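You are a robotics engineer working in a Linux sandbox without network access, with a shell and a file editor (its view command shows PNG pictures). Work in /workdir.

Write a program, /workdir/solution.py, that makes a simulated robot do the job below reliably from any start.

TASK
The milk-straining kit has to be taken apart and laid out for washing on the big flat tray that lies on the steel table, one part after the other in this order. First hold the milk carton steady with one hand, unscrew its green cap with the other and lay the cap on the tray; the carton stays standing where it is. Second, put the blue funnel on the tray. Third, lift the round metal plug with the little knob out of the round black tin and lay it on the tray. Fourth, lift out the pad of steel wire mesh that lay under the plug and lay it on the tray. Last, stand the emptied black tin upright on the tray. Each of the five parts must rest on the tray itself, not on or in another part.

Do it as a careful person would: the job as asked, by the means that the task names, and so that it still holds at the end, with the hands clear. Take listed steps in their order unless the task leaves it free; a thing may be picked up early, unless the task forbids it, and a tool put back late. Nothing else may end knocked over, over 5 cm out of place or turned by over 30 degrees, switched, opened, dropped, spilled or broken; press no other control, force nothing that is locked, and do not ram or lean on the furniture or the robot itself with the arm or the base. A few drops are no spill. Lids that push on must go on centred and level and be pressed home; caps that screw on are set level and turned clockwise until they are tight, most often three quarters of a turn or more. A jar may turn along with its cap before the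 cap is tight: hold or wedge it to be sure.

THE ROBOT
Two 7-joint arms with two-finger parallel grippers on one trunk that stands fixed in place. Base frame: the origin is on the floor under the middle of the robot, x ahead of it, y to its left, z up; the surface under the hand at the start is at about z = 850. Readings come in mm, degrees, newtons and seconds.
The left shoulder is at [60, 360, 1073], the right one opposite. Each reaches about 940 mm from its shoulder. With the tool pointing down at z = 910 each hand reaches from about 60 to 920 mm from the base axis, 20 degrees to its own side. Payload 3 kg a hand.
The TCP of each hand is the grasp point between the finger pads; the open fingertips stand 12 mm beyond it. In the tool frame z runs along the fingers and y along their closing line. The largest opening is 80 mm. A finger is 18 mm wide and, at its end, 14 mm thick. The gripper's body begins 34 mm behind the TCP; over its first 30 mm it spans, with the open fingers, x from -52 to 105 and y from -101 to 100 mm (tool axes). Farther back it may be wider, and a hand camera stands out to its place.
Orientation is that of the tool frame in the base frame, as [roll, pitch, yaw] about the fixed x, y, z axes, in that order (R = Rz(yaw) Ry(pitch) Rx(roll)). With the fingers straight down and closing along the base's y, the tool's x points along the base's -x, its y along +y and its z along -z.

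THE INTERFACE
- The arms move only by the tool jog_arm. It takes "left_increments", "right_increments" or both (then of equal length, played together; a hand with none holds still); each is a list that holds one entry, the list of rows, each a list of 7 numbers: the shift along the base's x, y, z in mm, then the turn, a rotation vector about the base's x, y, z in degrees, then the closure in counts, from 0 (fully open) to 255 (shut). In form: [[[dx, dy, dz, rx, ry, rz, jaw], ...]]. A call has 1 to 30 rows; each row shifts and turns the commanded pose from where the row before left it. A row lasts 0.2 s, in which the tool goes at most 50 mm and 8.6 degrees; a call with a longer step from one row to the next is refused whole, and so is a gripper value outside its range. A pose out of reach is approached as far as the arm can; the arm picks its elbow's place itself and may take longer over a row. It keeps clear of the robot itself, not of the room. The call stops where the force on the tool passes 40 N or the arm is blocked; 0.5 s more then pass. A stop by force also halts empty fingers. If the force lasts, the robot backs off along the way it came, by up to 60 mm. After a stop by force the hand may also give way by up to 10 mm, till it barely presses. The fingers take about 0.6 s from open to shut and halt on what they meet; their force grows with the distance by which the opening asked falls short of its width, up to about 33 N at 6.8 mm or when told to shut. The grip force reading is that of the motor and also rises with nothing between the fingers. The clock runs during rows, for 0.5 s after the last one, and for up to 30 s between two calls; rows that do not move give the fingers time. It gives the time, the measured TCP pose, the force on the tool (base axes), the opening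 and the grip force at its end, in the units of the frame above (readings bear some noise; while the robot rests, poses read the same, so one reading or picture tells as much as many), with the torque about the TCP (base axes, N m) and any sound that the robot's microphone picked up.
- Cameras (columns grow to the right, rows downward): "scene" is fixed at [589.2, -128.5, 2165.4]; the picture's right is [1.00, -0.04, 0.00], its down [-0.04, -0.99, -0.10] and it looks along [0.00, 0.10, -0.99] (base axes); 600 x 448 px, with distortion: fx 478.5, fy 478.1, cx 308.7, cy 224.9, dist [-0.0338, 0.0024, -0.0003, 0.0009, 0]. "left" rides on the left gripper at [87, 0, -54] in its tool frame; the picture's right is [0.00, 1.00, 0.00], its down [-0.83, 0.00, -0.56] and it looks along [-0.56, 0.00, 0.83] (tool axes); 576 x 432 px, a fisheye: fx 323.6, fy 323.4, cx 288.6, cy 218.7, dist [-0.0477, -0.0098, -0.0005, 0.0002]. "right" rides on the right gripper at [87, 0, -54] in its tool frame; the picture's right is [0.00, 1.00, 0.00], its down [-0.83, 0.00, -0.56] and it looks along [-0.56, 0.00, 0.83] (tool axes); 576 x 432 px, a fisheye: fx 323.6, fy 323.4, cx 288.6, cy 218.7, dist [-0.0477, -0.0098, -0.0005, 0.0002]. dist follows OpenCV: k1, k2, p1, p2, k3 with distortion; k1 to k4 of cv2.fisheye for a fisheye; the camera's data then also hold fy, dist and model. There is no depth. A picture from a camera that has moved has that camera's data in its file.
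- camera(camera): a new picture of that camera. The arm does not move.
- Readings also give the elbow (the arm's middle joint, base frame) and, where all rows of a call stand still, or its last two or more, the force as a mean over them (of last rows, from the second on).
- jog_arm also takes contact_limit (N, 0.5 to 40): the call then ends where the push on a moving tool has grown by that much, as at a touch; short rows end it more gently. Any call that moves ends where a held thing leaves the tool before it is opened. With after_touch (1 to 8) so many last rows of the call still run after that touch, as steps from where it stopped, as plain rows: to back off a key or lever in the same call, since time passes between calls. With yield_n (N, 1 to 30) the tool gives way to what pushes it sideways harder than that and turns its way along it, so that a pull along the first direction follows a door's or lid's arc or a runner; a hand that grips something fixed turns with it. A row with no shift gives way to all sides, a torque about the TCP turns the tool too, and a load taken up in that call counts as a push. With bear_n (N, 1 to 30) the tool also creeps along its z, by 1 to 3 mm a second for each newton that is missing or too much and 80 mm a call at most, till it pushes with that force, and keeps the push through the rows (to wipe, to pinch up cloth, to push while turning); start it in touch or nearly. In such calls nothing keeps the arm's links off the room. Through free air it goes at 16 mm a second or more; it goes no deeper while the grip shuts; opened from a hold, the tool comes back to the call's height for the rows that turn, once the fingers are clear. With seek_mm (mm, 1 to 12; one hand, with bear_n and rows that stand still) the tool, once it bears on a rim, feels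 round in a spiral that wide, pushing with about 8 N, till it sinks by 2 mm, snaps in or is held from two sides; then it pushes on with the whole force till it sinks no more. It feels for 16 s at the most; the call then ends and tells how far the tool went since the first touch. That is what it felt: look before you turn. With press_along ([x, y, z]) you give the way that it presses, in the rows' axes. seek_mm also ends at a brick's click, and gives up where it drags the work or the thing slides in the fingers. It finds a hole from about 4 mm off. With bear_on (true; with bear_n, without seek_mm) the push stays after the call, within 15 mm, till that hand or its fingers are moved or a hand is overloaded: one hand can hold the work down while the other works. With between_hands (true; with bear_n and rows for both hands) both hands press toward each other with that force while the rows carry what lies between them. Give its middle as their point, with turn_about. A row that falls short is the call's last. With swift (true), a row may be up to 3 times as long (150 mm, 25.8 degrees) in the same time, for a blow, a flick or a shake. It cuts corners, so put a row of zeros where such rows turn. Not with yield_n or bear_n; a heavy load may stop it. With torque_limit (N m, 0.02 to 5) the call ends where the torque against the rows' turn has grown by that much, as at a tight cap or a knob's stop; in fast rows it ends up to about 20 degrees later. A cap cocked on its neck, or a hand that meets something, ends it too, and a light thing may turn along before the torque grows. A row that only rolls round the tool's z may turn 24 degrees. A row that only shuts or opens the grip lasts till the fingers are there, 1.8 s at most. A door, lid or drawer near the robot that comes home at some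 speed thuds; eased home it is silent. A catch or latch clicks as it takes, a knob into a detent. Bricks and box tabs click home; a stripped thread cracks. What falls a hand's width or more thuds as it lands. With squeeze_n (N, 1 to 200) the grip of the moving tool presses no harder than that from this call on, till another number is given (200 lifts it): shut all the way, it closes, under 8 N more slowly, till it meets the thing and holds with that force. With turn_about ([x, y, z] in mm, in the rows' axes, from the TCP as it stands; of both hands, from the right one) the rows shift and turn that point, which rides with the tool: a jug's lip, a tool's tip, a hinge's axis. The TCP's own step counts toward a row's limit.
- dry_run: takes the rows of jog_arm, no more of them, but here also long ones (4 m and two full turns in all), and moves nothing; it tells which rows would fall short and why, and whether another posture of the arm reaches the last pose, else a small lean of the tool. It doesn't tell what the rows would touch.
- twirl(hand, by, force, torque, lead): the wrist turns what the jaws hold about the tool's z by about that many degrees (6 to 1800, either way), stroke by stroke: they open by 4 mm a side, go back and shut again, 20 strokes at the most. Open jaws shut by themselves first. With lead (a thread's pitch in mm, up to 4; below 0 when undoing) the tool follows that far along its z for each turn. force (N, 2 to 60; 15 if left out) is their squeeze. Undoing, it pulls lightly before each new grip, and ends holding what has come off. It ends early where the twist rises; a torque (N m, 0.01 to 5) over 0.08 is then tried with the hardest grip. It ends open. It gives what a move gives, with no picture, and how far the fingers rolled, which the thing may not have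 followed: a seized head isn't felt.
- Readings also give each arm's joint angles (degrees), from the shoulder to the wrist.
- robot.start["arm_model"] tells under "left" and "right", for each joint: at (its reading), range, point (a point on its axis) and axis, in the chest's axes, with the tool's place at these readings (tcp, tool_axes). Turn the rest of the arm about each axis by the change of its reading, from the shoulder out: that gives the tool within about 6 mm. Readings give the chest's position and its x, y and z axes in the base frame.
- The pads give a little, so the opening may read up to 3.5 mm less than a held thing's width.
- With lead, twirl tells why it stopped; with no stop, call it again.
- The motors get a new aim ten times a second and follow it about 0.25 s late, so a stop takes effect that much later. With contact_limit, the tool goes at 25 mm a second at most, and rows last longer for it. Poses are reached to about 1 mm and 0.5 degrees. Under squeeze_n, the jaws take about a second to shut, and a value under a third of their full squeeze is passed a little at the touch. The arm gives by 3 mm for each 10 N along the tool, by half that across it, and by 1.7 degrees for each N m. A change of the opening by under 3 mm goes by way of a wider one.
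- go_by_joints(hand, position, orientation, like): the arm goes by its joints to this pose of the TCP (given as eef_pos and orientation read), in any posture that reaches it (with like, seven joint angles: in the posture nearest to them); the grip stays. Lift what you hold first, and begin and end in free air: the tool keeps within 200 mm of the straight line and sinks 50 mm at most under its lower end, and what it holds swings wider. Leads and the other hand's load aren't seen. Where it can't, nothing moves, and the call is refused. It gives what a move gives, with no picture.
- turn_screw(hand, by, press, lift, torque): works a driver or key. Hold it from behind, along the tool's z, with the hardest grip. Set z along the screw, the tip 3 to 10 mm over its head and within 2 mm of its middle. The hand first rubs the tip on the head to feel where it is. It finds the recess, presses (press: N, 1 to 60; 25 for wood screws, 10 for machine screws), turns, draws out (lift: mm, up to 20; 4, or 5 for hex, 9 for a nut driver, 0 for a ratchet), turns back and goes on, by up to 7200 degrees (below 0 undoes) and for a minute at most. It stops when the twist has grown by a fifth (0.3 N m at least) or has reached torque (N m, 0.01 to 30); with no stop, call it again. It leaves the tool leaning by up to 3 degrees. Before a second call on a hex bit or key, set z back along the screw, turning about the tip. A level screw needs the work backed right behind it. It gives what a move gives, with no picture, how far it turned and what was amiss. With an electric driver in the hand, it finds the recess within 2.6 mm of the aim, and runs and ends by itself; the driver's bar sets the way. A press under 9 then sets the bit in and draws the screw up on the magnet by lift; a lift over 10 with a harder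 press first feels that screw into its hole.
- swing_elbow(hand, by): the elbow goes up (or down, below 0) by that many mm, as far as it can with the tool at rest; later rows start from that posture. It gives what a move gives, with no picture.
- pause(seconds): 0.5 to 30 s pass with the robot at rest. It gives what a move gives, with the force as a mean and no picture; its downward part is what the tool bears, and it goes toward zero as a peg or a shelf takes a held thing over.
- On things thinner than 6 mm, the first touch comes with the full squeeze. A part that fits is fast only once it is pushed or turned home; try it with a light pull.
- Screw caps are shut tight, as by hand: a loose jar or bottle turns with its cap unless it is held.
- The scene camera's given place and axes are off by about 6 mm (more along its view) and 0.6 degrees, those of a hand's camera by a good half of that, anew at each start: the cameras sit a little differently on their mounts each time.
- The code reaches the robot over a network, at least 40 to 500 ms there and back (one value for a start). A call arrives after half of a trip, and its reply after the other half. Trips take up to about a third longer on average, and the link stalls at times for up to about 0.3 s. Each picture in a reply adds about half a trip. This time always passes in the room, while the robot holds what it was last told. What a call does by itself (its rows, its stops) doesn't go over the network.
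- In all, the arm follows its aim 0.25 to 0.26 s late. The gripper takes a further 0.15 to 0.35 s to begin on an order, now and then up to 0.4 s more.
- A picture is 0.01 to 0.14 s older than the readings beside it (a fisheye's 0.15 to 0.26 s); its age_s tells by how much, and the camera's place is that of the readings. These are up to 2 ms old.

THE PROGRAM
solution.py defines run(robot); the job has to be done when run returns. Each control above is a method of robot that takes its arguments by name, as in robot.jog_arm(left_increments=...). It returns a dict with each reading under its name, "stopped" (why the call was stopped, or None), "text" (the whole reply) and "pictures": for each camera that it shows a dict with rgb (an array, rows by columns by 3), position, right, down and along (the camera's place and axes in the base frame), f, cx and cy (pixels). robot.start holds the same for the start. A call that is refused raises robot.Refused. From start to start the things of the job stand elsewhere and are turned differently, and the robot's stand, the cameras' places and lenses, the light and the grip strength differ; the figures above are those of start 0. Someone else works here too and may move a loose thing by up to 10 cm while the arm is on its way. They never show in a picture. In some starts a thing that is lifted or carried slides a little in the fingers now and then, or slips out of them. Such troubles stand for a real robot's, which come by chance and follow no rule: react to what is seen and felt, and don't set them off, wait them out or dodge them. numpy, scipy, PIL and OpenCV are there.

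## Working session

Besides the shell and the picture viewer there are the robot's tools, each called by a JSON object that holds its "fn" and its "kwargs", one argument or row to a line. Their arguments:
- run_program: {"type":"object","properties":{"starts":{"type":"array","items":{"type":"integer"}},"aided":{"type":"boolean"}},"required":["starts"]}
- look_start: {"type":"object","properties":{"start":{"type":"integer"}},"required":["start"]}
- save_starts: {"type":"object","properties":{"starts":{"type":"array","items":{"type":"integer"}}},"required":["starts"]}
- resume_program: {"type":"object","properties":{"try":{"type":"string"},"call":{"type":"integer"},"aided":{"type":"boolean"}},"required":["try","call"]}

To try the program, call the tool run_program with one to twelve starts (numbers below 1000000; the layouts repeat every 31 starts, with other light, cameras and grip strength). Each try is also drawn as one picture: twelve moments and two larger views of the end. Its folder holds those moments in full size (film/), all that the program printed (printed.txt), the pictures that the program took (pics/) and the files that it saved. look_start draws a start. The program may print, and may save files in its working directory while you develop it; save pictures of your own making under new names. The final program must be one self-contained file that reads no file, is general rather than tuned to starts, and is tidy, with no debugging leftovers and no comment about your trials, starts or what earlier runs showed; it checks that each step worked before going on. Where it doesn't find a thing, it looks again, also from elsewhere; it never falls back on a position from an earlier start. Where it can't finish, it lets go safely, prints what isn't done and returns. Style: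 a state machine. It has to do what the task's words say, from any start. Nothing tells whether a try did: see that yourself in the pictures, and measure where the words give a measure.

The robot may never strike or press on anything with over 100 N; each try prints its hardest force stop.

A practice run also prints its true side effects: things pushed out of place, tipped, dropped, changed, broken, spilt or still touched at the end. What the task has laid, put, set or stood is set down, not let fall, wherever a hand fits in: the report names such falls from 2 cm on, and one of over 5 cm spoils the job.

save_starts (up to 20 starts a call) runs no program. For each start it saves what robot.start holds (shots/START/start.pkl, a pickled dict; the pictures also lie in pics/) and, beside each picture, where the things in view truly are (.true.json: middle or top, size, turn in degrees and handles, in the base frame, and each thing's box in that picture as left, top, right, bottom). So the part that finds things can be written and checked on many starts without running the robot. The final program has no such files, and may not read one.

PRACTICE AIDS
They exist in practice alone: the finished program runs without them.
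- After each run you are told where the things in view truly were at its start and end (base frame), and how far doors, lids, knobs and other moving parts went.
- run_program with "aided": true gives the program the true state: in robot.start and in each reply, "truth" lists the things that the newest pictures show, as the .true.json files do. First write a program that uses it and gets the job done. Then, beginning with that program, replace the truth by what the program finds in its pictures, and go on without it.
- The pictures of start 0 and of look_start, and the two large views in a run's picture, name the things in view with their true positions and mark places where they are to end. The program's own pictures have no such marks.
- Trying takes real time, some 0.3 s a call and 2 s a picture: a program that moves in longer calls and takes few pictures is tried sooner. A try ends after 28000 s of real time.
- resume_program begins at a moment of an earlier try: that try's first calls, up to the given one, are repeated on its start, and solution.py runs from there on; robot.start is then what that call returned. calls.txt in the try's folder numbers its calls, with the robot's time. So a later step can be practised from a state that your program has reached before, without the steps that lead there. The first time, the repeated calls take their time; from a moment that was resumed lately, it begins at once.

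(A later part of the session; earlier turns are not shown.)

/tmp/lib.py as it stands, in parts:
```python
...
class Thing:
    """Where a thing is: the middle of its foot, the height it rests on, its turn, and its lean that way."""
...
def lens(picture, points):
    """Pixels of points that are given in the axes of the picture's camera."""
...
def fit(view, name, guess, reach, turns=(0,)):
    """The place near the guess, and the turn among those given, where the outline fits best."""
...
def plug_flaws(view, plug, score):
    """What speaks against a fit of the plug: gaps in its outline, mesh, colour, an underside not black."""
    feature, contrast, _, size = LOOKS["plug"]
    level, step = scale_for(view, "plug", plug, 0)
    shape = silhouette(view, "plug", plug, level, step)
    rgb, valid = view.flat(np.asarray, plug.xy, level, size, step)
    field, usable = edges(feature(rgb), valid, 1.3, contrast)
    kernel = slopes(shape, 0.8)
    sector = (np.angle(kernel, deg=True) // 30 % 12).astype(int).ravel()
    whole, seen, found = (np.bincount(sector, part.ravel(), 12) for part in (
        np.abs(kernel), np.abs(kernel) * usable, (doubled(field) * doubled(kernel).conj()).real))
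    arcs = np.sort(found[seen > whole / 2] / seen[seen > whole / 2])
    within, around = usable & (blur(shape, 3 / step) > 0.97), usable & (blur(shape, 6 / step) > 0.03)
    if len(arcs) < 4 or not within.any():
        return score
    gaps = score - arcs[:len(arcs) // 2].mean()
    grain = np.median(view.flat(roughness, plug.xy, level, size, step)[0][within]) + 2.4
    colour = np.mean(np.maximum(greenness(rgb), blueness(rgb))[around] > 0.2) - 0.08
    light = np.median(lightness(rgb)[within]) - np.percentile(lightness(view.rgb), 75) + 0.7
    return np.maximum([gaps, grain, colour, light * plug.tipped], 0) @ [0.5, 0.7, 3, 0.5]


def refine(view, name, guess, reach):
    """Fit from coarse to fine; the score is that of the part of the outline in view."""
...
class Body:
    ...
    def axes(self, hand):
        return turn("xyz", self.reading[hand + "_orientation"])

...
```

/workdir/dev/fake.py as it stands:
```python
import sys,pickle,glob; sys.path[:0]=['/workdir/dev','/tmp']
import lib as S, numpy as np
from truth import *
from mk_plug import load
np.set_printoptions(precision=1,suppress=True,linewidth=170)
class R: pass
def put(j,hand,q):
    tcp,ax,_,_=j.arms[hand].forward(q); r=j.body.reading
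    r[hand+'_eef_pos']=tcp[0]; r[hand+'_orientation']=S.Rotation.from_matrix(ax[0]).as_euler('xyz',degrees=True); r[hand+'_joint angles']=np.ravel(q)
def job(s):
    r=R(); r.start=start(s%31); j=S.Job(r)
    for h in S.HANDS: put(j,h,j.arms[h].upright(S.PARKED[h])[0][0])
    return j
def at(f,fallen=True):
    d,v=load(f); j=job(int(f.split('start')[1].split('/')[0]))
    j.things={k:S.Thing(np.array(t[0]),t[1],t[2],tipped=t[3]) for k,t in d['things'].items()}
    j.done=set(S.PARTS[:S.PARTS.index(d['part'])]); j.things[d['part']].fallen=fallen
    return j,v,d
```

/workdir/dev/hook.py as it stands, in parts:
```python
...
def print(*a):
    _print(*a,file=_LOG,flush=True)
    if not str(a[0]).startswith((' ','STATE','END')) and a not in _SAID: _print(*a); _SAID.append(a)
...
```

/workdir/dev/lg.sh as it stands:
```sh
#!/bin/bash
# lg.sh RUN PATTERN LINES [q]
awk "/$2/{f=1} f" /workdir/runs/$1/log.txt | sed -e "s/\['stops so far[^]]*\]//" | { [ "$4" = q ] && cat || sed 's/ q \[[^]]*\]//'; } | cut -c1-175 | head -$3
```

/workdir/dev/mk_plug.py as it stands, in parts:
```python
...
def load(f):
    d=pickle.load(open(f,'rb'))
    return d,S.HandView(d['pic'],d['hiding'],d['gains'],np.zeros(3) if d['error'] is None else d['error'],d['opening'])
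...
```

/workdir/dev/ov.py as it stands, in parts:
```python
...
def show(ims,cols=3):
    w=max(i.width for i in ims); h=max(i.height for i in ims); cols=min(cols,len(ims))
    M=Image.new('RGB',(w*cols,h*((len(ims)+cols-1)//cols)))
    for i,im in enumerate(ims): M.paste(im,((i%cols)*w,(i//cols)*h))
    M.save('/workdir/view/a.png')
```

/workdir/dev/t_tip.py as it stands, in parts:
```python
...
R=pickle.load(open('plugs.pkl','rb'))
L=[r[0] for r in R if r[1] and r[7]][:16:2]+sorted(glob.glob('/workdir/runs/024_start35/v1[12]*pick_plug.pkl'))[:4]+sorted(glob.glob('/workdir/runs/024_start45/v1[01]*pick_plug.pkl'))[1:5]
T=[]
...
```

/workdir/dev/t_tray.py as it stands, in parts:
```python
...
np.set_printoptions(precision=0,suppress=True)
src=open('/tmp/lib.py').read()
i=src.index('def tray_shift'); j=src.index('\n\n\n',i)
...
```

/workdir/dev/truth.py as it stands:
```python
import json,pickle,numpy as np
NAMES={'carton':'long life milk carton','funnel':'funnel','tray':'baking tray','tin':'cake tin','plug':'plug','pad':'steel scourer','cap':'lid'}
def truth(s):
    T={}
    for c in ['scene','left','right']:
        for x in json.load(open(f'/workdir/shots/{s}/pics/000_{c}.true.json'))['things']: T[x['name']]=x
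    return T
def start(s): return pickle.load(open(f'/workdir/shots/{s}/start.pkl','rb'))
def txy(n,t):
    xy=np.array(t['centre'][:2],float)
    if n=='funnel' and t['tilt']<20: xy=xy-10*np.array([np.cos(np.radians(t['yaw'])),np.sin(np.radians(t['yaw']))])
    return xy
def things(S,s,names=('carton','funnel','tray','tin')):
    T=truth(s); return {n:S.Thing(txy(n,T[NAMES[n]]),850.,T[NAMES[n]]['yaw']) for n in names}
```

{"fn": "run_program", "kwargs": {
  "starts": [36,32,35,34,30,43,45,46,47,48],
  "aided": true
}}

```text
start 36: the program ran to its end; ended at 443 s after 206 calls; force stops 0; side effects: none; picture: runs/025_start36/film.png
truly, at the start (base frame, mm): long life milk carton middle [349.0, -191.0, 951.0], turned -169.0 degrees; funnel middle [486.0, -318.0, 912.0], turned -92.0 degrees; baking tray middle [930.0, -229.0, 860.0], turned 91.0 degrees; plug middle [420.0, 150.0, 902.0], turned -90.0 degrees; steel scourer middle [420.0, 150.0, 871.0], turned -90.0 degrees; cake tin middle [420.0, 150.0, 887.0], turned -90.0 degrees; lid middle [349.0, -191.0, 1051.0], turned -169.0 degrees
truly, at the end (base frame, mm): long life milk carton middle [350.0, -192.0, 951.0], turned -169.0 degrees; funnel middle [831.0, -439.0, 916.0], turned -88.0 degrees; baking tray middle [930.0, -229.0, 860.0], turned 91.0 degrees; plug middle [782.0, -273.0, 867.0], turned -108.0 degrees; steel scourer middle [794.0, -85.0, 871.0], turned 113.0 degrees; cake tin middle [929.0, -218.0, 891.0], turned -130.0 degrees; deep steel basin middle [502.0, -589.0, 889.0], turned -90.0 degrees
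place (cap): the part slipped from the right hand
FELL cap [361.0, -299.0, 855.0] yaw 10.0 tilt 0
pick (cap): the cap was not where it had been
place (funnel): the part slipped from the right hand
FELL funnel [492.0, -318.0, 912.0] yaw -91.0 tilt 0
pick (funnel): the funnel was not where it had been
place (plug): the part slipped from the right hand
FELL plug [423.0, 140.0, 902.0] yaw -90.0 tilt 0
pick (plug): the plug was not where it had been
place (pad): the part slipped from the right hand
FELL pad [673.0, -88.0, 867.0] yaw 86.0 tilt 180
pick (pad): the pad was not where it had been
place (tin): the part slipped from the right hand
FELL tin [595.0, 75.0, 887.0] yaw -113.0 tilt 0
pick (tin): the tin was not where it had been
All five parts lie on the tray.

start 32: the program ran to its end; ended at 487 s after 208 calls; force stops 0; side effects: sink drain1 plug was dropped, not set down; plug was let fall 20 cm into its place; picture: runs/025_start32/film.png
truly, at the start (base frame, mm): long life milk carton middle [413.0, -45.0, 951.0], turned -152.0 degrees; funnel middle [378.0, -234.0, 912.0], turned -110.0 degrees; baking tray middle [804.0, -208.0, 860.0], turned -3.0 degrees; plug middle [420.0, 150.0, 902.0], turned -90.0 degrees; steel scourer middle [420.0, 150.0, 871.0], turned -90.0 degrees; cake tin middle [420.0, 150.0, 887.0], turned -90.0 degrees; lid middle [413.0, -45.0, 1051.0], turned -152.0 degrees; pastry brush middle [670.0, 300.0, 855.0], turned -78.0 degrees
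truly, at the end (base frame, mm): long life milk carton middle [413.0, -45.0, 951.0], turned -152.0 degrees; funnel middle [641.0, -127.0, 916.0], turned -111.0 degrees; baking tray middle [804.0, -208.0, 860.0], turned -3.0 degrees; plug middle [523.0, 21.0, 863.0], turned -103.0 degrees; steel scourer middle [420.0, 150.0, 871.0], turned -90.0 degrees; cake tin middle [420.0, 150.0, 887.0], turned -90.0 degrees; deep steel basin middle [502.0, -589.0, 889.0], turned -90.0 degrees
place (cap): the part slipped from the right hand
FELL cap [444.0, -115.0, 855.0] yaw 33.0 tilt 0
pick (cap): the cap was not where it had been
place (funnel): the part slipped from the right hand
FELL funnel [584.0, -270.0, 916.0] yaw -107.0 tilt 0
place (plug): the part slipped from the right hand
FELL plug [522.0, 21.0, 863.0] yaw -102.0 tilt 180
pick (plug): the plug was not where it had been
hover (plug): the right hand cannot bring the plug to the tray
grasp (plug): the fingers met something over the plug
hover (plug): the plug has moved
Not laid on the tray: plug, pad, tin

start 35: the program ran to its end; ended at 496 s after 217 calls; force stops 0; side effects: none; picture: runs/025_start35/film.png
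truly, at the start (base frame, mm): long life milk carton middle [347.0, -96.0, 951.0], turned 0.0 degrees; funnel middle [341.0, -235.0, 912.0], turned 45.0 degrees; baking tray middle [750.0, -60.0, 860.0], turned -90.0 degrees; plug middle [370.0, 200.0, 902.0], turned -90.0 degrees; steel scourer middle [370.0, 200.0, 871.0], turned -90.0 degrees; cake tin middle [370.0, 200.0, 887.0], turned -90.0 degrees; lid middle [347.0, -96.0, 1051.0], turned 0.0 degrees; pastry brush middle [620.0, 350.0, 855.0], turned -78.0 degrees
truly, at the end (base frame, mm): long life milk carton middle [347.0, -98.0, 951.0], turned -1.0 degrees; funnel middle [789.0, -216.0, 916.0], turned 121.0 degrees; baking tray middle [750.0, -60.0, 860.0], turned -90.0 degrees; plug middle [638.0, 142.0, 867.0], turned -157.0 degrees; steel scourer middle [648.0, -95.0, 871.0], turned -96.0 degrees; cake tin middle [793.0, 42.0, 891.0], turned -148.0 degrees; deep steel basin middle [452.0, -540.0, 889.0], turned -90.0 degrees
place (funnel): the part slipped from the right hand
FELL funnel [740.0, -294.0, 924.0] yaw 58.0 tilt 8
pick (funnel): the funnel was not where it had been
place (plug): the part slipped from the left hand
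FELL plug [369.0, 196.0, 902.0] yaw -90.0 tilt 0
pick (plug): the plug was not where it had been
place (pad): the part slipped from the left hand
FELL pad [590.0, -38.0, 871.0] yaw -89.0 tilt 0
pick (pad): the pad was not where it had been
place (tin): the part slipped from the left hand
FELL tin [366.0, 194.0, 887.0] yaw -87.0 tilt 0
pick (tin): the tin was not where it had been
FELL tin [373.0, 210.0, 887.0] yaw -89.0 tilt 0
All five parts lie on the tray.

start 34: the program ran to its end; ended at 655 s after 256 calls; force stops 0; side effects: none; picture: runs/025_start34/film.png
truly, at the start (base frame, mm): long life milk carton middle [318.0, -73.0, 951.0], turned 19.0 degrees; funnel middle [337.0, -244.0, 912.0], turned -109.0 degrees; baking tray middle [848.0, -47.0, 860.0], turned -10.0 degrees; plug middle [370.0, 250.0, 902.0], turned -90.0 degrees; steel scourer middle [370.0, 250.0, 871.0], turned -90.0 degrees; cake tin middle [370.0, 250.0, 887.0], turned -90.0 degrees; lid middle [318.0, -73.0, 1051.0], turned 19.0 degrees; deep steel basin middle [452.0, -490.0, 889.0], turned -90.0 degrees
truly, at the end (base frame, mm): long life milk carton middle [318.0, -73.0, 951.0], turned 19.0 degrees; funnel middle [677.0, -125.0, 916.0], turned -118.0 degrees; baking tray middle [848.0, -47.0, 860.0], turned -10.0 degrees; plug middle [791.0, 82.0, 867.0], turned 174.0 degrees; steel scourer middle [670.0, 86.0, 871.0], turned -40.0 degrees; cake tin middle [901.0, -106.0, 891.0], turned -145.0 degrees; deep steel basin middle [452.0, -490.0, 889.0], turned -90.0 degrees
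place (cap): the part slipped from the right hand
FELL cap [554.0, -233.0, 855.0] yaw -161.0 tilt 0
pick (cap): the cap was not where it had been
place (funnel): the part slipped from the left hand
FELL funnel [599.0, -133.0, 924.0] yaw -114.0 tilt 7
grasp (funnel): the fingers did not close on the funnel
place (plug): the part slipped from the left hand
FELL plug [381.0, 237.0, 902.0] yaw -85.0 tilt 0
pick (plug): the plug was not where it had been
grasp (plug): the part slipped from the left hand
FELL plug [379.0, 234.0, 902.0] yaw -79.0 tilt 0
FELL plug [381.0, 241.0, 902.0] yaw -79.0 tilt 0
place (pad): the part slipped from the right hand
FELL pad [417.0, 217.0, 871.0] yaw -46.0 tilt 0
pick (pad): the pad was not where it had been
place (tin): the part slipped from the right hand
FELL tin [404.0, 240.0, 887.0] yaw -103.0 tilt 0
pick (tin): the tin was not where it had been
All five parts lie on the tray.

start 30: the program ran to its end; ended at 559 s after 254 calls; force stops 0; side effects: milk/cap was dropped, not set down; sink drain1 plug was dropped, not set down; picture: runs/025_start30/film.png
truly, at the start (base frame, mm): long life milk carton middle [467.0, -35.0, 951.0], turned -31.0 degrees; funnel middle [439.0, -267.0, 912.0], turned 148.0 degrees; baking tray middle [750.0, -110.0, 860.0], turned -90.0 degrees; plug middle [370.0, 150.0, 902.0], turned -90.0 degrees; steel scourer middle [370.0, 150.0, 871.0], turned -90.0 degrees; cake tin middle [370.0, 150.0, 887.0], turned -90.0 degrees; lid middle [467.0, -35.0, 1051.0], turned -31.0 degrees; pastry brush middle [620.0, 300.0, 855.0], turned -78.0 degrees
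truly, at the end (base frame, mm): long life milk carton middle [467.0, -35.0, 951.0], turned -31.0 degrees; funnel middle [817.0, -276.0, 916.0], turned 141.0 degrees; baking tray middle [750.0, -110.0, 860.0], turned -90.0 degrees; plug middle [644.0, -319.0, 867.0], turned -109.0 degrees; steel scourer middle [679.0, -167.0, 871.0], turned 102.0 degrees; cake tin middle [786.0, 17.0, 891.0], turned -73.0 degrees; deep steel basin middle [452.0, -590.0, 889.0], turned -90.0 degrees
place (cap): the part slipped from the left hand
FELL cap [527.0, 93.0, 855.0] yaw -53.0 tilt 0
place (funnel): the part slipped from the right hand
FELL funnel [659.0, -275.0, 916.0] yaw 143.0 tilt 0
pick (funnel): the funnel was not where it had been
grasp (plug): the part slipped from the left hand
FELL plug [370.0, 151.0, 902.0] yaw -93.0 tilt 0
place (plug): the part slipped from the left hand
FELL plug [626.0, -6.0, 867.0] yaw -96.0 tilt 0
pick (plug): the plug was not where it had been
place (pad): the part slipped from the left hand
FELL pad [391.0, 126.0, 871.0] yaw -80.0 tilt 0
pick (pad): the pad was not where it had been
hover (pad): the pad has moved
FELL pad [598.0, 74.0, 877.0] yaw 102.0 tilt 168
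place (tin): the part slipped from the left hand
FELL tin [735.0, 274.0, 898.0] yaw -66.0 tilt 7
pick (tin): the tin was not where it had been
All five parts lie on the tray.

start 43: the program ran to its end; ended at 291 s after 121 calls; force stops 0; side effects: sink drain1 plug was dropped, not set down; plug was let fall 8 cm into its place; picture: runs/025_start43/film.png
truly, at the start (base frame, mm): long life milk carton middle [532.0, 97.0, 951.0], turned -82.0 degrees; funnel middle [311.0, -266.0, 912.0], turned -16.0 degrees; baking tray middle [912.0, -59.0, 860.0], turned 98.0 degrees; plug middle [370.0, 250.0, 902.0], turned -90.0 degrees; steel scourer middle [370.0, 250.0, 871.0], turned -90.0 degrees; cake tin middle [370.0, 250.0, 887.0], turned -90.0 degrees; lid middle [532.0, 97.0, 1051.0], turned -82.0 degrees; pastry brush middle [620.0, 400.0, 855.0], turned -78.0 degrees
truly, at the end (base frame, mm): long life milk carton middle [532.0, 97.0, 951.0], turned -82.0 degrees; funnel middle [847.0, -257.0, 916.0], turned 47.0 degrees; baking tray middle [912.0, -59.0, 860.0], turned 98.0 degrees; plug middle [688.0, 179.0, 883.0], turned -156.0 degrees; steel scourer middle [369.0, 250.0, 871.0], turned -89.0 degrees; cake tin middle [370.0, 250.0, 887.0], turned -90.0 degrees; deep steel basin middle [452.0, -490.0, 889.0], turned -90.0 degrees
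truly, parts that move: spray bottle trigger turns from 0 (shut) to 20 (open) degrees: -0 at the start, -0 to -0 on the way, -0 at the end
place (funnel): the part slipped from the left hand
FELL funnel [363.0, -253.0, 912.0] yaw -15.0 tilt 0
pick (funnel): the funnel was not where it had been
place (plug): the part slipped from the left hand
FELL plug [688.0, 179.0, 883.0] yaw -156.0 tilt 0
pick (plug): the plug was not where it had been
hover (plug): the plug has moved
pick (plug): the left hand has no view of [1110.  480.  853.]
Not laid on the tray: plug, pad, tin

start 45: the program ran to its end; ended at 641 s after 225 calls; force stops 0; side effects: sink drain1 plug was dropped, not set down; plug was let fall 8 cm into its place; picture: runs/025_start45/film.png
truly, at the start (base frame, mm): long life milk carton middle [523.0, 14.0, 951.0], turned 158.0 degrees; funnel middle [461.0, -213.0, 912.0], turned 63.0 degrees; baking tray middle [800.0, -60.0, 860.0], turned -90.0 degrees; plug middle [420.0, 200.0, 902.0], turned -90.0 degrees; steel scourer middle [420.0, 200.0, 871.0], turned -90.0 degrees; cake tin middle [420.0, 200.0, 887.0], turned -90.0 degrees; lid middle [523.0, 14.0, 1051.0], turned 158.0 degrees; pastry brush middle [670.0, 350.0, 855.0], turned -78.0 degrees
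truly, at the end (base frame, mm): long life milk carton middle [524.0, 14.0, 951.0], turned 158.0 degrees; funnel middle [827.0, -235.0, 916.0], turned 68.0 degrees; baking tray middle [800.0, -60.0, 860.0], turned -90.0 degrees; plug middle [621.0, 223.0, 883.0], turned -83.0 degrees; steel scourer middle [419.0, 199.0, 871.0], turned -90.0 degrees; cake tin middle [420.0, 200.0, 887.0], turned -90.0 degrees; deep steel basin middle [502.0, -540.0, 889.0], turned -90.0 degrees
place (cap): the part slipped from the right hand
FELL cap [658.0, -130.0, 859.0] yaw -46.0 tilt 0
place (funnel): the part slipped from the right hand
FELL funnel [459.0, -212.0, 912.0] yaw 64.0 tilt 0
pick (funnel): the funnel was not where it had been
place (plug): the part slipped from the left hand
FELL plug [621.0, 223.0, 883.0] yaw -83.0 tilt 0
pick (plug): the plug was not where it had been
hover (plug): the plug has moved
Not laid on the tray: plug, pad, tin

start 46: the program ran to its end; ended at 149 s after 62 calls; force stops 0; side effects: none; picture: runs/025_start46/film.png
truly, at the start (base frame, mm): long life milk carton middle [322.0, -20.0, 951.0], turned 136.0 degrees; funnel middle [349.0, -179.0, 912.0], turned -81.0 degrees; baking tray middle [838.0, -94.0, 860.0], turned 0.0 degrees; plug middle [420.0, 250.0, 902.0], turned -90.0 degrees; steel scourer middle [420.0, 250.0, 871.0], turned -90.0 degrees; cake tin middle [420.0, 250.0, 887.0], turned -90.0 degrees; lid middle [322.0, -20.0, 1051.0], turned 136.0 degrees; pastry brush middle [670.0, 400.0, 855.0], turned -78.0 degrees; deep steel basin middle [502.0, -489.0, 889.0], turned -90.0 degrees
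truly, at the end (base frame, mm): long life milk carton middle [322.0, -20.0, 951.0], turned 135.0 degrees; funnel middle [349.0, -179.0, 912.0], turned -81.0 degrees; baking tray middle [838.0, -94.0, 860.0], turned 0.0 degrees; plug middle [420.0, 250.0, 902.0], turned -90.0 degrees; steel scourer middle [420.0, 250.0, 871.0], turned -90.0 degrees; cake tin middle [420.0, 250.0, 887.0], turned -90.0 degrees; deep steel basin middle [502.0, -489.0, 889.0], turned -90.0 degrees
place (cap): the part slipped from the left hand
FELL cap [348.0, 19.0, 855.0] yaw -51.0 tilt 0
pick (cap): the cap was not where it had been
hover (cap): the right hand cannot bring the cap to the tray
Not laid on the tray: cap, funnel, plug, pad, tin

start 47: the program ran to its end; ended at 163 s after 65 calls; force stops 0; side effects: none; picture: runs/025_start47/film.png
truly, at the start (base frame, mm): long life milk carton middle [371.0, -72.0, 951.0], turned 156.0 degrees; funnel middle [497.0, -225.0, 912.0], turned 96.0 degrees; baking tray middle [838.0, -128.0, 860.0], turned 92.0 degrees; plug middle [370.0, 250.0, 902.0], turned -90.0 degrees; steel scourer middle [370.0, 250.0, 871.0], turned -90.0 degrees; cake tin middle [370.0, 250.0, 887.0], turned -90.0 degrees; lid middle [371.0, -72.0, 1051.0], turned 156.0 degrees; deep steel basin middle [452.0, -490.0, 889.0], turned -90.0 degrees
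truly, at the end (base frame, mm): long life milk carton middle [371.0, -72.0, 951.0], turned 156.0 degrees; funnel middle [497.0, -225.0, 912.0], turned 96.0 degrees; baking tray middle [838.0, -128.0, 860.0], turned 92.0 degrees; plug middle [370.0, 250.0, 902.0], turned -90.0 degrees; steel scourer middle [370.0, 250.0, 871.0], turned -90.0 degrees; cake tin middle [370.0, 250.0, 887.0], turned -90.0 degrees; deep steel basin middle [452.0, -490.0, 889.0], turned -90.0 degrees
place (cap): the part slipped from the left hand
FELL cap [682.0, 151.0, 867.0] yaw -179.0 tilt 141
pick (cap): the cap was not where it had been
hover (cap): the left hand cannot bring the cap to the tray
Not laid on the tray: cap, funnel, plug, pad, tin

start 48: the program ran to its end; ended at 397 s after 174 calls; force stops 0; side effects: sink drain1 plug was dropped, not set down; plug was let fall 16 cm into its place; picture: runs/025_start48/film.png
truly, at the start (base frame, mm): long life milk carton middle [451.0, 65.0, 951.0], turned 125.0 degrees; funnel middle [278.0, -207.0, 912.0], turned -95.0 degrees; baking tray middle [872.0, 0.0, 860.0], turned -173.0 degrees; plug middle [370.0, 250.0, 902.0], turned -90.0 degrees; steel scourer middle [370.0, 250.0, 871.0], turned -90.0 degrees; cake tin middle [370.0, 250.0, 887.0], turned -90.0 degrees; lid middle [451.0, 65.0, 1051.0], turned 125.0 degrees; pastry brush middle [620.0, 400.0, 855.0], turned -78.0 degrees
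truly, at the end (base frame, mm): long life milk carton middle [451.0, 65.0, 951.0], turned 125.0 degrees; funnel middle [678.0, 68.0, 916.0], turned -70.0 degrees; baking tray middle [872.0, 0.0, 860.0], turned -173.0 degrees; plug middle [372.0, 258.0, 871.0], turned 62.0 degrees; steel scourer middle [392.0, 305.0, 871.0], turned -90.0 degrees; cake tin middle [370.0, 250.0, 887.0], turned -90.0 degrees
place (cap): the part slipped from the left hand
FELL cap [708.0, 17.0, 859.0] yaw -36.0 tilt 0
pick (cap): the cap was not where it had been
place (funnel): the part slipped from the left hand
FELL funnel [649.0, -46.0, 916.0] yaw -65.0 tilt 0
pick (funnel): the funnel was not where it had been
place (plug): the part slipped from the left hand
FELL plug [372.0, 258.0, 871.0] yaw 62.0 tilt 139
pick (plug): the plug was not where it had been
pick (plug): go_by_joints was refused: it found no way there; nothing moved
go_by_joints was refused: it found no way there; nothing moved
Not laid on the tray: plug, pad, tin
```

```bash
cd /workdir; dev/lg.sh 025_start45 "FELL plug" 60 | grep -v "^       fit" | head -30; echo =====; dev/lg.sh 025_start48 "FELL plug" 60 q| grep -v "^       fit" | cut -c1-150 | head -30
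```

```text
FELL plug [621.0, 223.0, 883.0] yaw -83.0 tilt 0
     see plug 0.52 seen 1.00 [619.  221.6] z 867 yaw 270.0  err [-2.  -1.4] 
pick (plug): the plug was not where it had been
STATE recover plug cpu 18
STATE pick plug cpu 18
  105 t=269.6 jog6 l [ 653.4  165.5 1122. ] F [0.  0.2 0. ] w 79.5 0.0  
     see plug 0.50 seen 1.00 [619.8 221.9] z 866 yaw 270.0  err [-1.2 -1.1] 
STATE hover plug cpu 20
  107 t=275.9 jog18 l [619.2 211.9 965.9] F [ 0.3 -0.2 -0.5] w 79.5 0.1  
     see plug 0.50 seen 0.98 [563.2 139.5] z 850 yaw 270.0  err [-57.8 -83.5] 
hover (plug): the plug has moved
STATE recover plug cpu 21
  109 t=278.7 jog5 l [ 619.   212.6 1024.4] F [ 0.3 -0.7  0.3] w 79.5 0.1  
STATE pick plug cpu 21
  110 t=282.2 jog9 l [ 625.   163.9 1122. ] F [-0.4 -0.3  0.7] w 79.5 0.1  
     see plug 0.33 seen 1.00 [619.6 220.3] z 867 yaw 270.0  err [-1.4 -2.7] 
  112 t=285.9 jog8 l [ 709.5  223.2 1201.3] F [0.5 0.1 1.2] w 79.5 0.1  
=====
FELL plug [372.0, 258.0, 871.0] yaw 62.0 tilt 139
     see tin 0.78 seen 0.90 [368.8 250.1] z 850 yaw 0.0  err [-1.2  0.1] 
     see plug 0.30 seen 1.00 [370.2  72.7] z 850 yaw 0.0  err [  -1.8 -185.3] 
  108 t=226.4 jog14 l [ 378.8  520.  1299.4] F [ 0.   0.6 -0.2] w 79.8 0.1 q [ 26 -49 -34 120 -17  94 -42]  
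  109 t=232.3 jog21 r [ 367.9  182.6 1201.5] F [-0.1  0.8  0.4] w 80.0 0.2 q [ 27  41  61  54 -27 117  29]  
     see plug 0.25 seen 1.00 [160.4 388.8] z 850 yaw 0.0  err [-211.6  130.8] 
  111 t=239.6 jog21 r [ 380.2 -520.4 1300.2] F [-0.3  0.5  0.4] w 80.0 0.0 q [-23 -36  -7 121   7  91 -68]  
  112 t=243.5 jog16 l [ 564.3   90.6 1202.1] F [ 0.6 -0.4 -0.6] w 79.8 0.0 q [ 39  16 -12  76  -2 106 -14]  
```

```bash
cd /workdir; dev/lg.sh 025_start30 "FELL cap" 34 | grep -v "^       fit" | cut -c1-130; grep -n "TRUTH moved \(cap\|plug\)" runs/025_start30/log.txt; echo ====; dev/lg.sh 025_start32 "FELL plug" 100 | grep -v "^       fit" | cut -c1-130| head -50
```

```text
FELL cap [527.0, 93.0, 855.0] yaw -53.0 tilt 0
     see carton 0.51 seen 1.00 [466.6 -35.7] z 850 yaw -31.0  err [-0.4 -0.7] 0.0
     see cap 0.59 seen 1.00 [526.7  93.6] z 850 yaw 0.0  err [-0.3  0.6] 
STATE hover cap cpu 6
  42 t=123.7 jog26 l [526.5  95.  965.5] F [ 0.4  0.7 -0.3] w 79.4 0.1  
     see cap 0.55 seen 1.00 [526.9  94.1] z 850 yaw 0.0  err [-0.1  1.1] 
STATE grasp cap cpu 7
  44 t=125.4 jog5 l [527.8  93.3 955.1] F [-0.1  0.1  0.2] w 55.5 0.1  
  45 t=130.8 jog24 l [527.9  92.2 863.4] F [ 0.9 -0.2  0.7] w 55.5 0.1  
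  46 t=133.1 jog1 l [527.9  92.2 863.4] F [-0.3 -0.3  0.1] w 26.4 20.9  
  47 t=134.4 jog4 l [527.3  93.  888.3] F [-0.4  0.7 -0.2] w 26.4 21.1  
STATE place cap cpu 7
  48 t=139.1 jog18 l [632.9  99.3 897.7] F [-0.2 -0.6 -0.2] w 26.4 20.7  
  50 t=143.3 jog29 l [633.2  99.8 867.2] F [ 0.6 -0.1  0.9] w 26.4 20.5 stopped in row 17 (left hand): the force on the tool chang
  51 t=144.6 jog7 l [633.3  99.9 867.2] F [0.5 0.1 0. ] w 26.4 21.0 stopped in row 4 (left hand): the force on the tool changed by
  52 t=145.5 jog2 l [633.3  99.9 867.2] F [ 0.4 -0.4 -0.1] w 26.4 20.6  
  53 t=146.7 jog1 l [633.3  99.9 867.2] F [-0.9 -0.7 -0.2] w 56.4 0.1  
  54 t=148.2 jog5 l [633.5  99.1 927.2] F [0.  0.7 0.1] w 56.4 0.0  
STATE confirm cap cpu 8
  55 t=149.2 jog1 l [633.5  99.  927.2] F [-0.2  0.1 -0.7] w 79.9 0.0  
     see cap 0.58 seen 1.00 [632.9 100.9] z 854 yaw 0.0  err [0.9 0.9] 
STATE pick funnel cpu 8
  57 t=156.8 jog30 l [ 382.6  519.9 1296.2] F [ 0.4  0.5 -0.8] w 79.9 0.2  
  58 t=158.0 jog3 l [ 380.7  522.1 1298.3] F [ 1.  -0.5  0.4] w 79.9 0.0  
  59 t=162.0 jog13 r [ 493.1 -230.1 1121.5] F [-0.4 -0.1 -0.3] w 80.1 0.1  
44:   TRUTH moved cap [467.0, -34.0, 1051.0] -> [467.0, -35.0, 1061.0] yaw 58.0 tilt 0
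390:   TRUTH moved plug [626.0, -6.0, 867.0] -> [626.0, -3.0, 868.0] yaw -96.0 tilt 0
531:   TRUTH moved cap [633.0, 101.0, 859.0] -> [634.0, 104.0, 859.0] yaw -92.0 tilt 0
====
FELL plug [522.0, 21.0, 863.0] yaw -102.0 tilt 180
     see plug 0.15 seen 1.00 [424.9 -29.4] z 850 yaw 0.0  err [-97.1 -50.4] 
  110 t=241.8 jog6 r [ 526.7 -153.7 1201. ] F [0.4 0.2 0.7] w 80.1 0.1  
     see plug 0.50 seen 1.00 [524.2  28.1] z 850 yaw 0.0  err [2.2 7.1] 
pick (plug): the plug was not where it had been
STATE recover plug cpu 21
STATE pick plug cpu 21
  112 t=247.3 jog8 r [ 567.5  -23.9 1122.1] F [-1.1  0.1  0.2] w 80.1 0.1  
     see carton 0.61 seen 1.00 [409.1 -46.5] z 850 yaw 27.5  err [-3.9 -1.5] -0.5
     see plug 0.34 seen 1.00 [517.5  24.5] z 850 yaw -41.0 tipped err [-4.5  3.5] 
STATE hover plug cpu 22
hover (plug): the right hand cannot bring the plug to the tray
STATE recover plug cpu 22
STATE pick plug cpu 22
  114 t=252.3 jog18 r [ 379.9 -520.9 1300.9] F [-0.5 -0.2 -0.3] w 80.1 0.0  
  115 t=256.8 jog19 l [ 571.5  -13.6 1121.3] F [-0.5  0.3  0.4] w 80.1 0.0  
     see carton 0.54 seen 1.00 [410.7 -46.2] z 850 yaw 27.5  err [-2.3 -1.2] -0.5
     see plug 0.47 seen 1.00 [523.5  20.6] z 864 yaw 446.5  err [ 1.5 -0.4] 
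STATE hover plug cpu 23
  117 t=260.7 jog10 l [522.9  28.8 964.6] F [-0.4 -0.3  0.2] w 80.1 0.2  
     see plug 0.38 seen 1.00 [521.1  28. ] z 861 yaw 446.5  err [-0.9  7. ] 
STATE hover plug cpu 24
  119 t=264.8 jog12 l [522.3  35.8 965.5] F [0.2 0.2 0.7] w 80.1 0.1  
     see plug 0.41 seen 1.00 [526.9  20.6] z 863 yaw 446.5  err [ 4.9 -0.4] 
STATE hover plug cpu 25
```

```bash
cd /workdir/dev; cat > show.py <<'E'
from fake import *
import cv2
T=[]
for f in sys.argv[2:]:
    f=sorted(glob.glob('/workdir/runs/'+f))[0]; d,v=load(f); im=v.picture['rgb'][...,::-1].copy()
    t=d['truth'].get(d['part'])
    if t:
        p=S.lens(v.picture,(np.array(t['centre'],float)-v.eye)@v.axes.T); cv2.drawMarker(im,tuple(int(x) for x in p),(0,0,255),cv2.MARKER_CROSS,6)
    cv2.putText(im,f[14:],(5,15),0,0.5,(0,255,255),1); T.append(im)
T+=[T[0]*0]*(-len(T)%3)
cv2.imwrite('/workdir/view/'+sys.argv[1],cv2.resize(np.vstack([np.hstack(T[i:i+3]) for i in range(0,len(T),3)]),None,fx=.85,fy=.85))
E
ls ../runs/025_start48/v1*  ../runs/025_start46/v0[3-6]* ../runs/025_start47/v0[3-6]* | xargs -n1 basename | tr '\n' ' ' | cut -c1-900; python3 show.py f.png '025_start45/v108*' '025_start48/v10[5-8]*pick_plug*' '025_start32/v116*' '025_start32/v118*' '025_start46/v04*pick_cap*' '025_start47/v05*pick_cap*'
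```

```text
v041_l_pick_cap.pkl v044_r_pick_cap.pkl v046_r_pick_cap.pkl v048_r_pick_cap.pkl v050_r_pick_cap.pkl v052_r_pick_cap.pkl v054_r_pick_cap.pkl v056_r_pick_cap.pkl v058_r_pick_cap.pkl v060_r_pick_cap.pkl v041_l_pick_cap.pkl v044_r_pick_cap.pkl v047_l_pick_cap.pkl v049_l_pick_cap.pkl v051_l_pick_cap.pkl v053_l_pick_cap.pkl v055_l_pick_cap.pkl v057_l_pick_cap.pkl v059_l_pick_cap.pkl v061_l_pick_cap.pkl v063_l_pick_cap.pkl v107_l_pick_plug.pkl v110_r_pick_plug.pkl v113_l_pick_plug.pkl v115_l_pick_plug.pkl v118_r_pick_plug.pkl v125_r_pick_plug.pkl v127_r_pick_plug.pkl v129_r_pick_plug.pkl v132_l_pick_plug.pkl v134_l_pick_plug.pkl v137_r_pick_plug.pkl v139_r_pick_plug.pkl v141_r_pick_plug.pkl v144_l_pick_plug.pkl v146_l_pick_plug.pkl v149_r_pick_plug.pkl v152_r_pick_plug.pkl v154_r_pick_plug.pkl v158_l_pick_plug.pkl v160_l_pick_plug.pkl v163_r_pick_plug.pkl 
```

View /workdir/view/f.png

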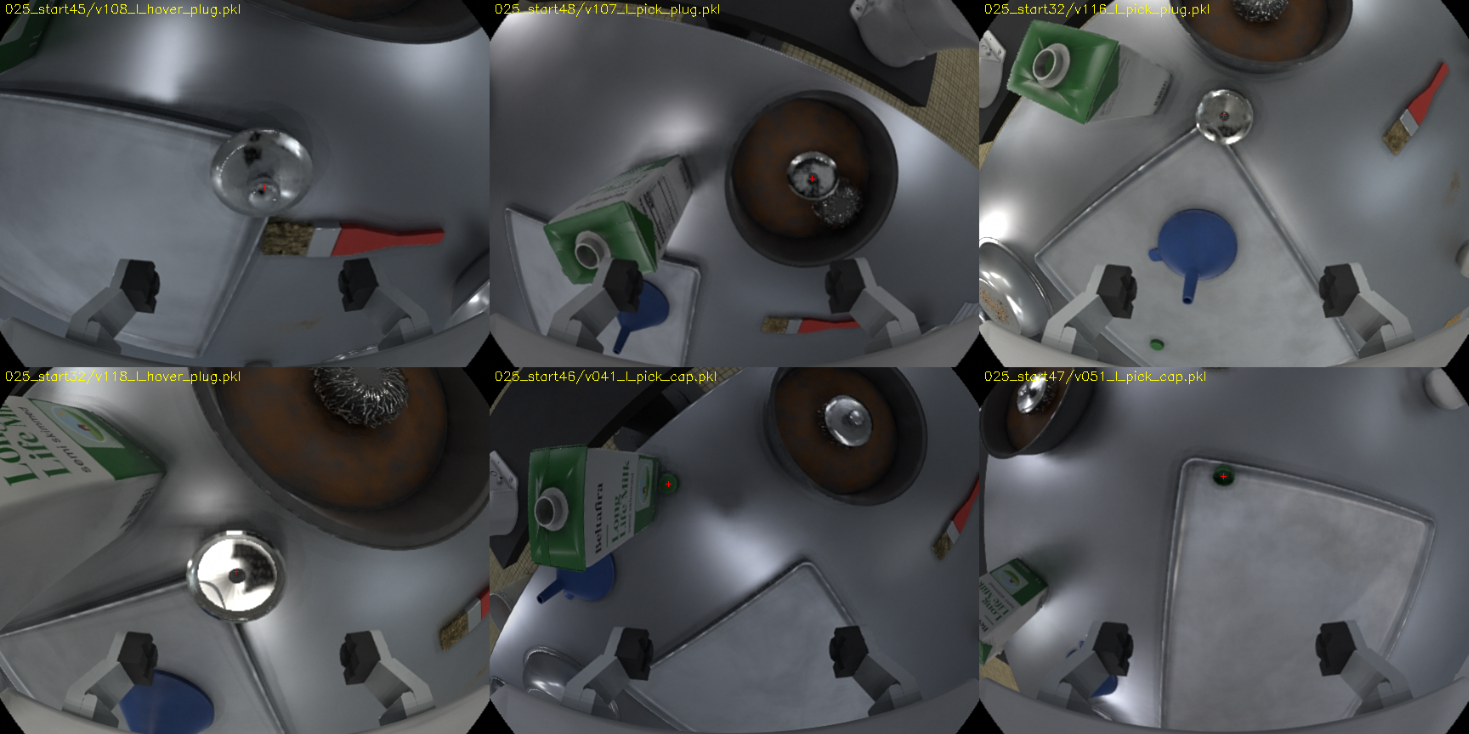

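```bash
cd /workdir; grep -v "^       fit" runs/025_start48/log.txt | grep -B7 -A3 -m1 "was refused" | cut -c1-170; cd dev; python3 - <<'E'
from fake import *
import re
src=open('/tmp/lib.py').read().replace('light * plug.tipped','0*light'); exec(src,S.__dict__)
for pat in ('025_start48/v107*','025_start48/v110*','025_start48/v113*','025_start32/v113*','025_start32/v116*','025_start32/v118*','025_start45/v108*','025_start45/v111*','025_start43/v*hover_plug*'):
    f=sorted(glob.glob('/workdir/runs/'+pat))[-1]; d,v=load(f); t=d['truth']['plug']; xy=np.array(t['centre'][:2],float); out=[]
    for z,tp in ((854,False),(870,False),(854,True)):
        a=S.refine(v,'plug',S.Thing(xy,z,tipped=tp),15)
        if a.thing: out.append(f"z{z}{'T'*tp} {a.score:.2f} raw {S.fit(v,'plug',a.thing,4).score:.2f} {a.thing.xy-xy}")
    print(f[14:],t['tilt'],' | '.join(out))
E
```

```text
pick (plug): the plug was not where it had been
STATE recover plug cpu 58
STATE pick plug cpu 58
  161 t=382.3 jog11 l [ 380.   520.6 1299.1] F [0.2 0.4 0.3] w 79.8 0.1 q [ 46 -61 -39 118 -30 101 -28]  
  162 t=388.4 jog27 r [ 234.3  397.4 1110.5] F [ 0.7 -0.2  0.6] w 80.0 0.0 q [-89 -57 124  44  74  98  84]  
     see plug 0.11 seen 1.00 [137.8 300.5] z 850 yaw -24.0  err [-234.2   42.5] 
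  164 t=390.0 jog2 r [ 234.3  397.4 1110.6] F [ 0.  -0.1 -0.3] w 80.0 0.0 q [-89 -57 124  44  74  98  84]  
pick (plug): go_by_joints was refused: it found no way there; nothing moved
STATE recover plug cpu 59
STATE pick plug cpu 59
  166 t=391.4 jog2 r [ 234.3  397.6 1111.3] F [-0.4  0.5 -0.5] w 80.0 0.0 q [-89 -57 124  43  74  98  84]  
025_start48/v107_l_pick_plug.pkl 139 z854 0.29 raw 0.65 [-1.6  1.9] | z870 0.24 raw 0.59 [-4.6 -2.2] | z854T 0.29 raw 0.70 [-5.  -2.8]
025_start48/v110_r_pick_plug.pkl 139 z854 -0.11 raw 0.50 [-3.9  3.5] | z870 -0.03 raw 0.52 [-5.8 -0.9] | z854T 0.05 raw 0.66 [-7.6 -1.9]
025_start48/v113_l_pick_plug.pkl 139 z854 -0.08 raw 0.18 [-8.8 -2.4] | z870 -0.10 raw 0.17 [-4.  -6.3] | z854T -0.07 raw 0.24 [ 9.5 -5.5]
025_start32/v113_r_pick_plug.pkl 180 z854 0.25 raw 0.60 [-1.1 -0.9] | z870 0.31 raw 0.64 [-0.7  1.1] | z854T 0.31 raw 0.66 [-2.6  2.5]
025_start32/v116_l_pick_plug.pkl 180 z854 0.45 raw 0.54 [ 1.6 -1.6] | z870 0.55 raw 0.63 [ 1.3 -0.5] | z854T 0.52 raw 0.62 [-2.7  2.6]
025_start32/v118_l_hover_plug.pkl 180 z854 0.41 raw 0.60 [5.4 3.5] | z870 0.31 raw 0.55 [ 2.5 -1.4] | z854T 0.42 raw 0.57 [-4.3 -0.9]
025_start45/v108_l_hover_plug.pkl 0 z854 0.46 raw 0.53 [6.5 1.3] | z870 0.37 raw 0.48 [-0.1 -1.8] | z854T 0.26 raw 0.37 [-14.8   1.6]
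025_start45/v111_l_pick_plug.pkl 0 z854 0.44 raw 0.55 [0.4 1.7] | z870 0.45 raw 0.56 [-1.6 -2.2] | z854T 0.42 raw 0.57 [-3.3 -4.7]
025_start43/v098_l_hover_plug.pkl 0 z854 0.33 raw 0.40 [-5.  -7.5] | z870 0.43 raw 0.50 [-0.7 -1. ] | z854T 0.26 raw 0.41 [13.4  4.3]
```

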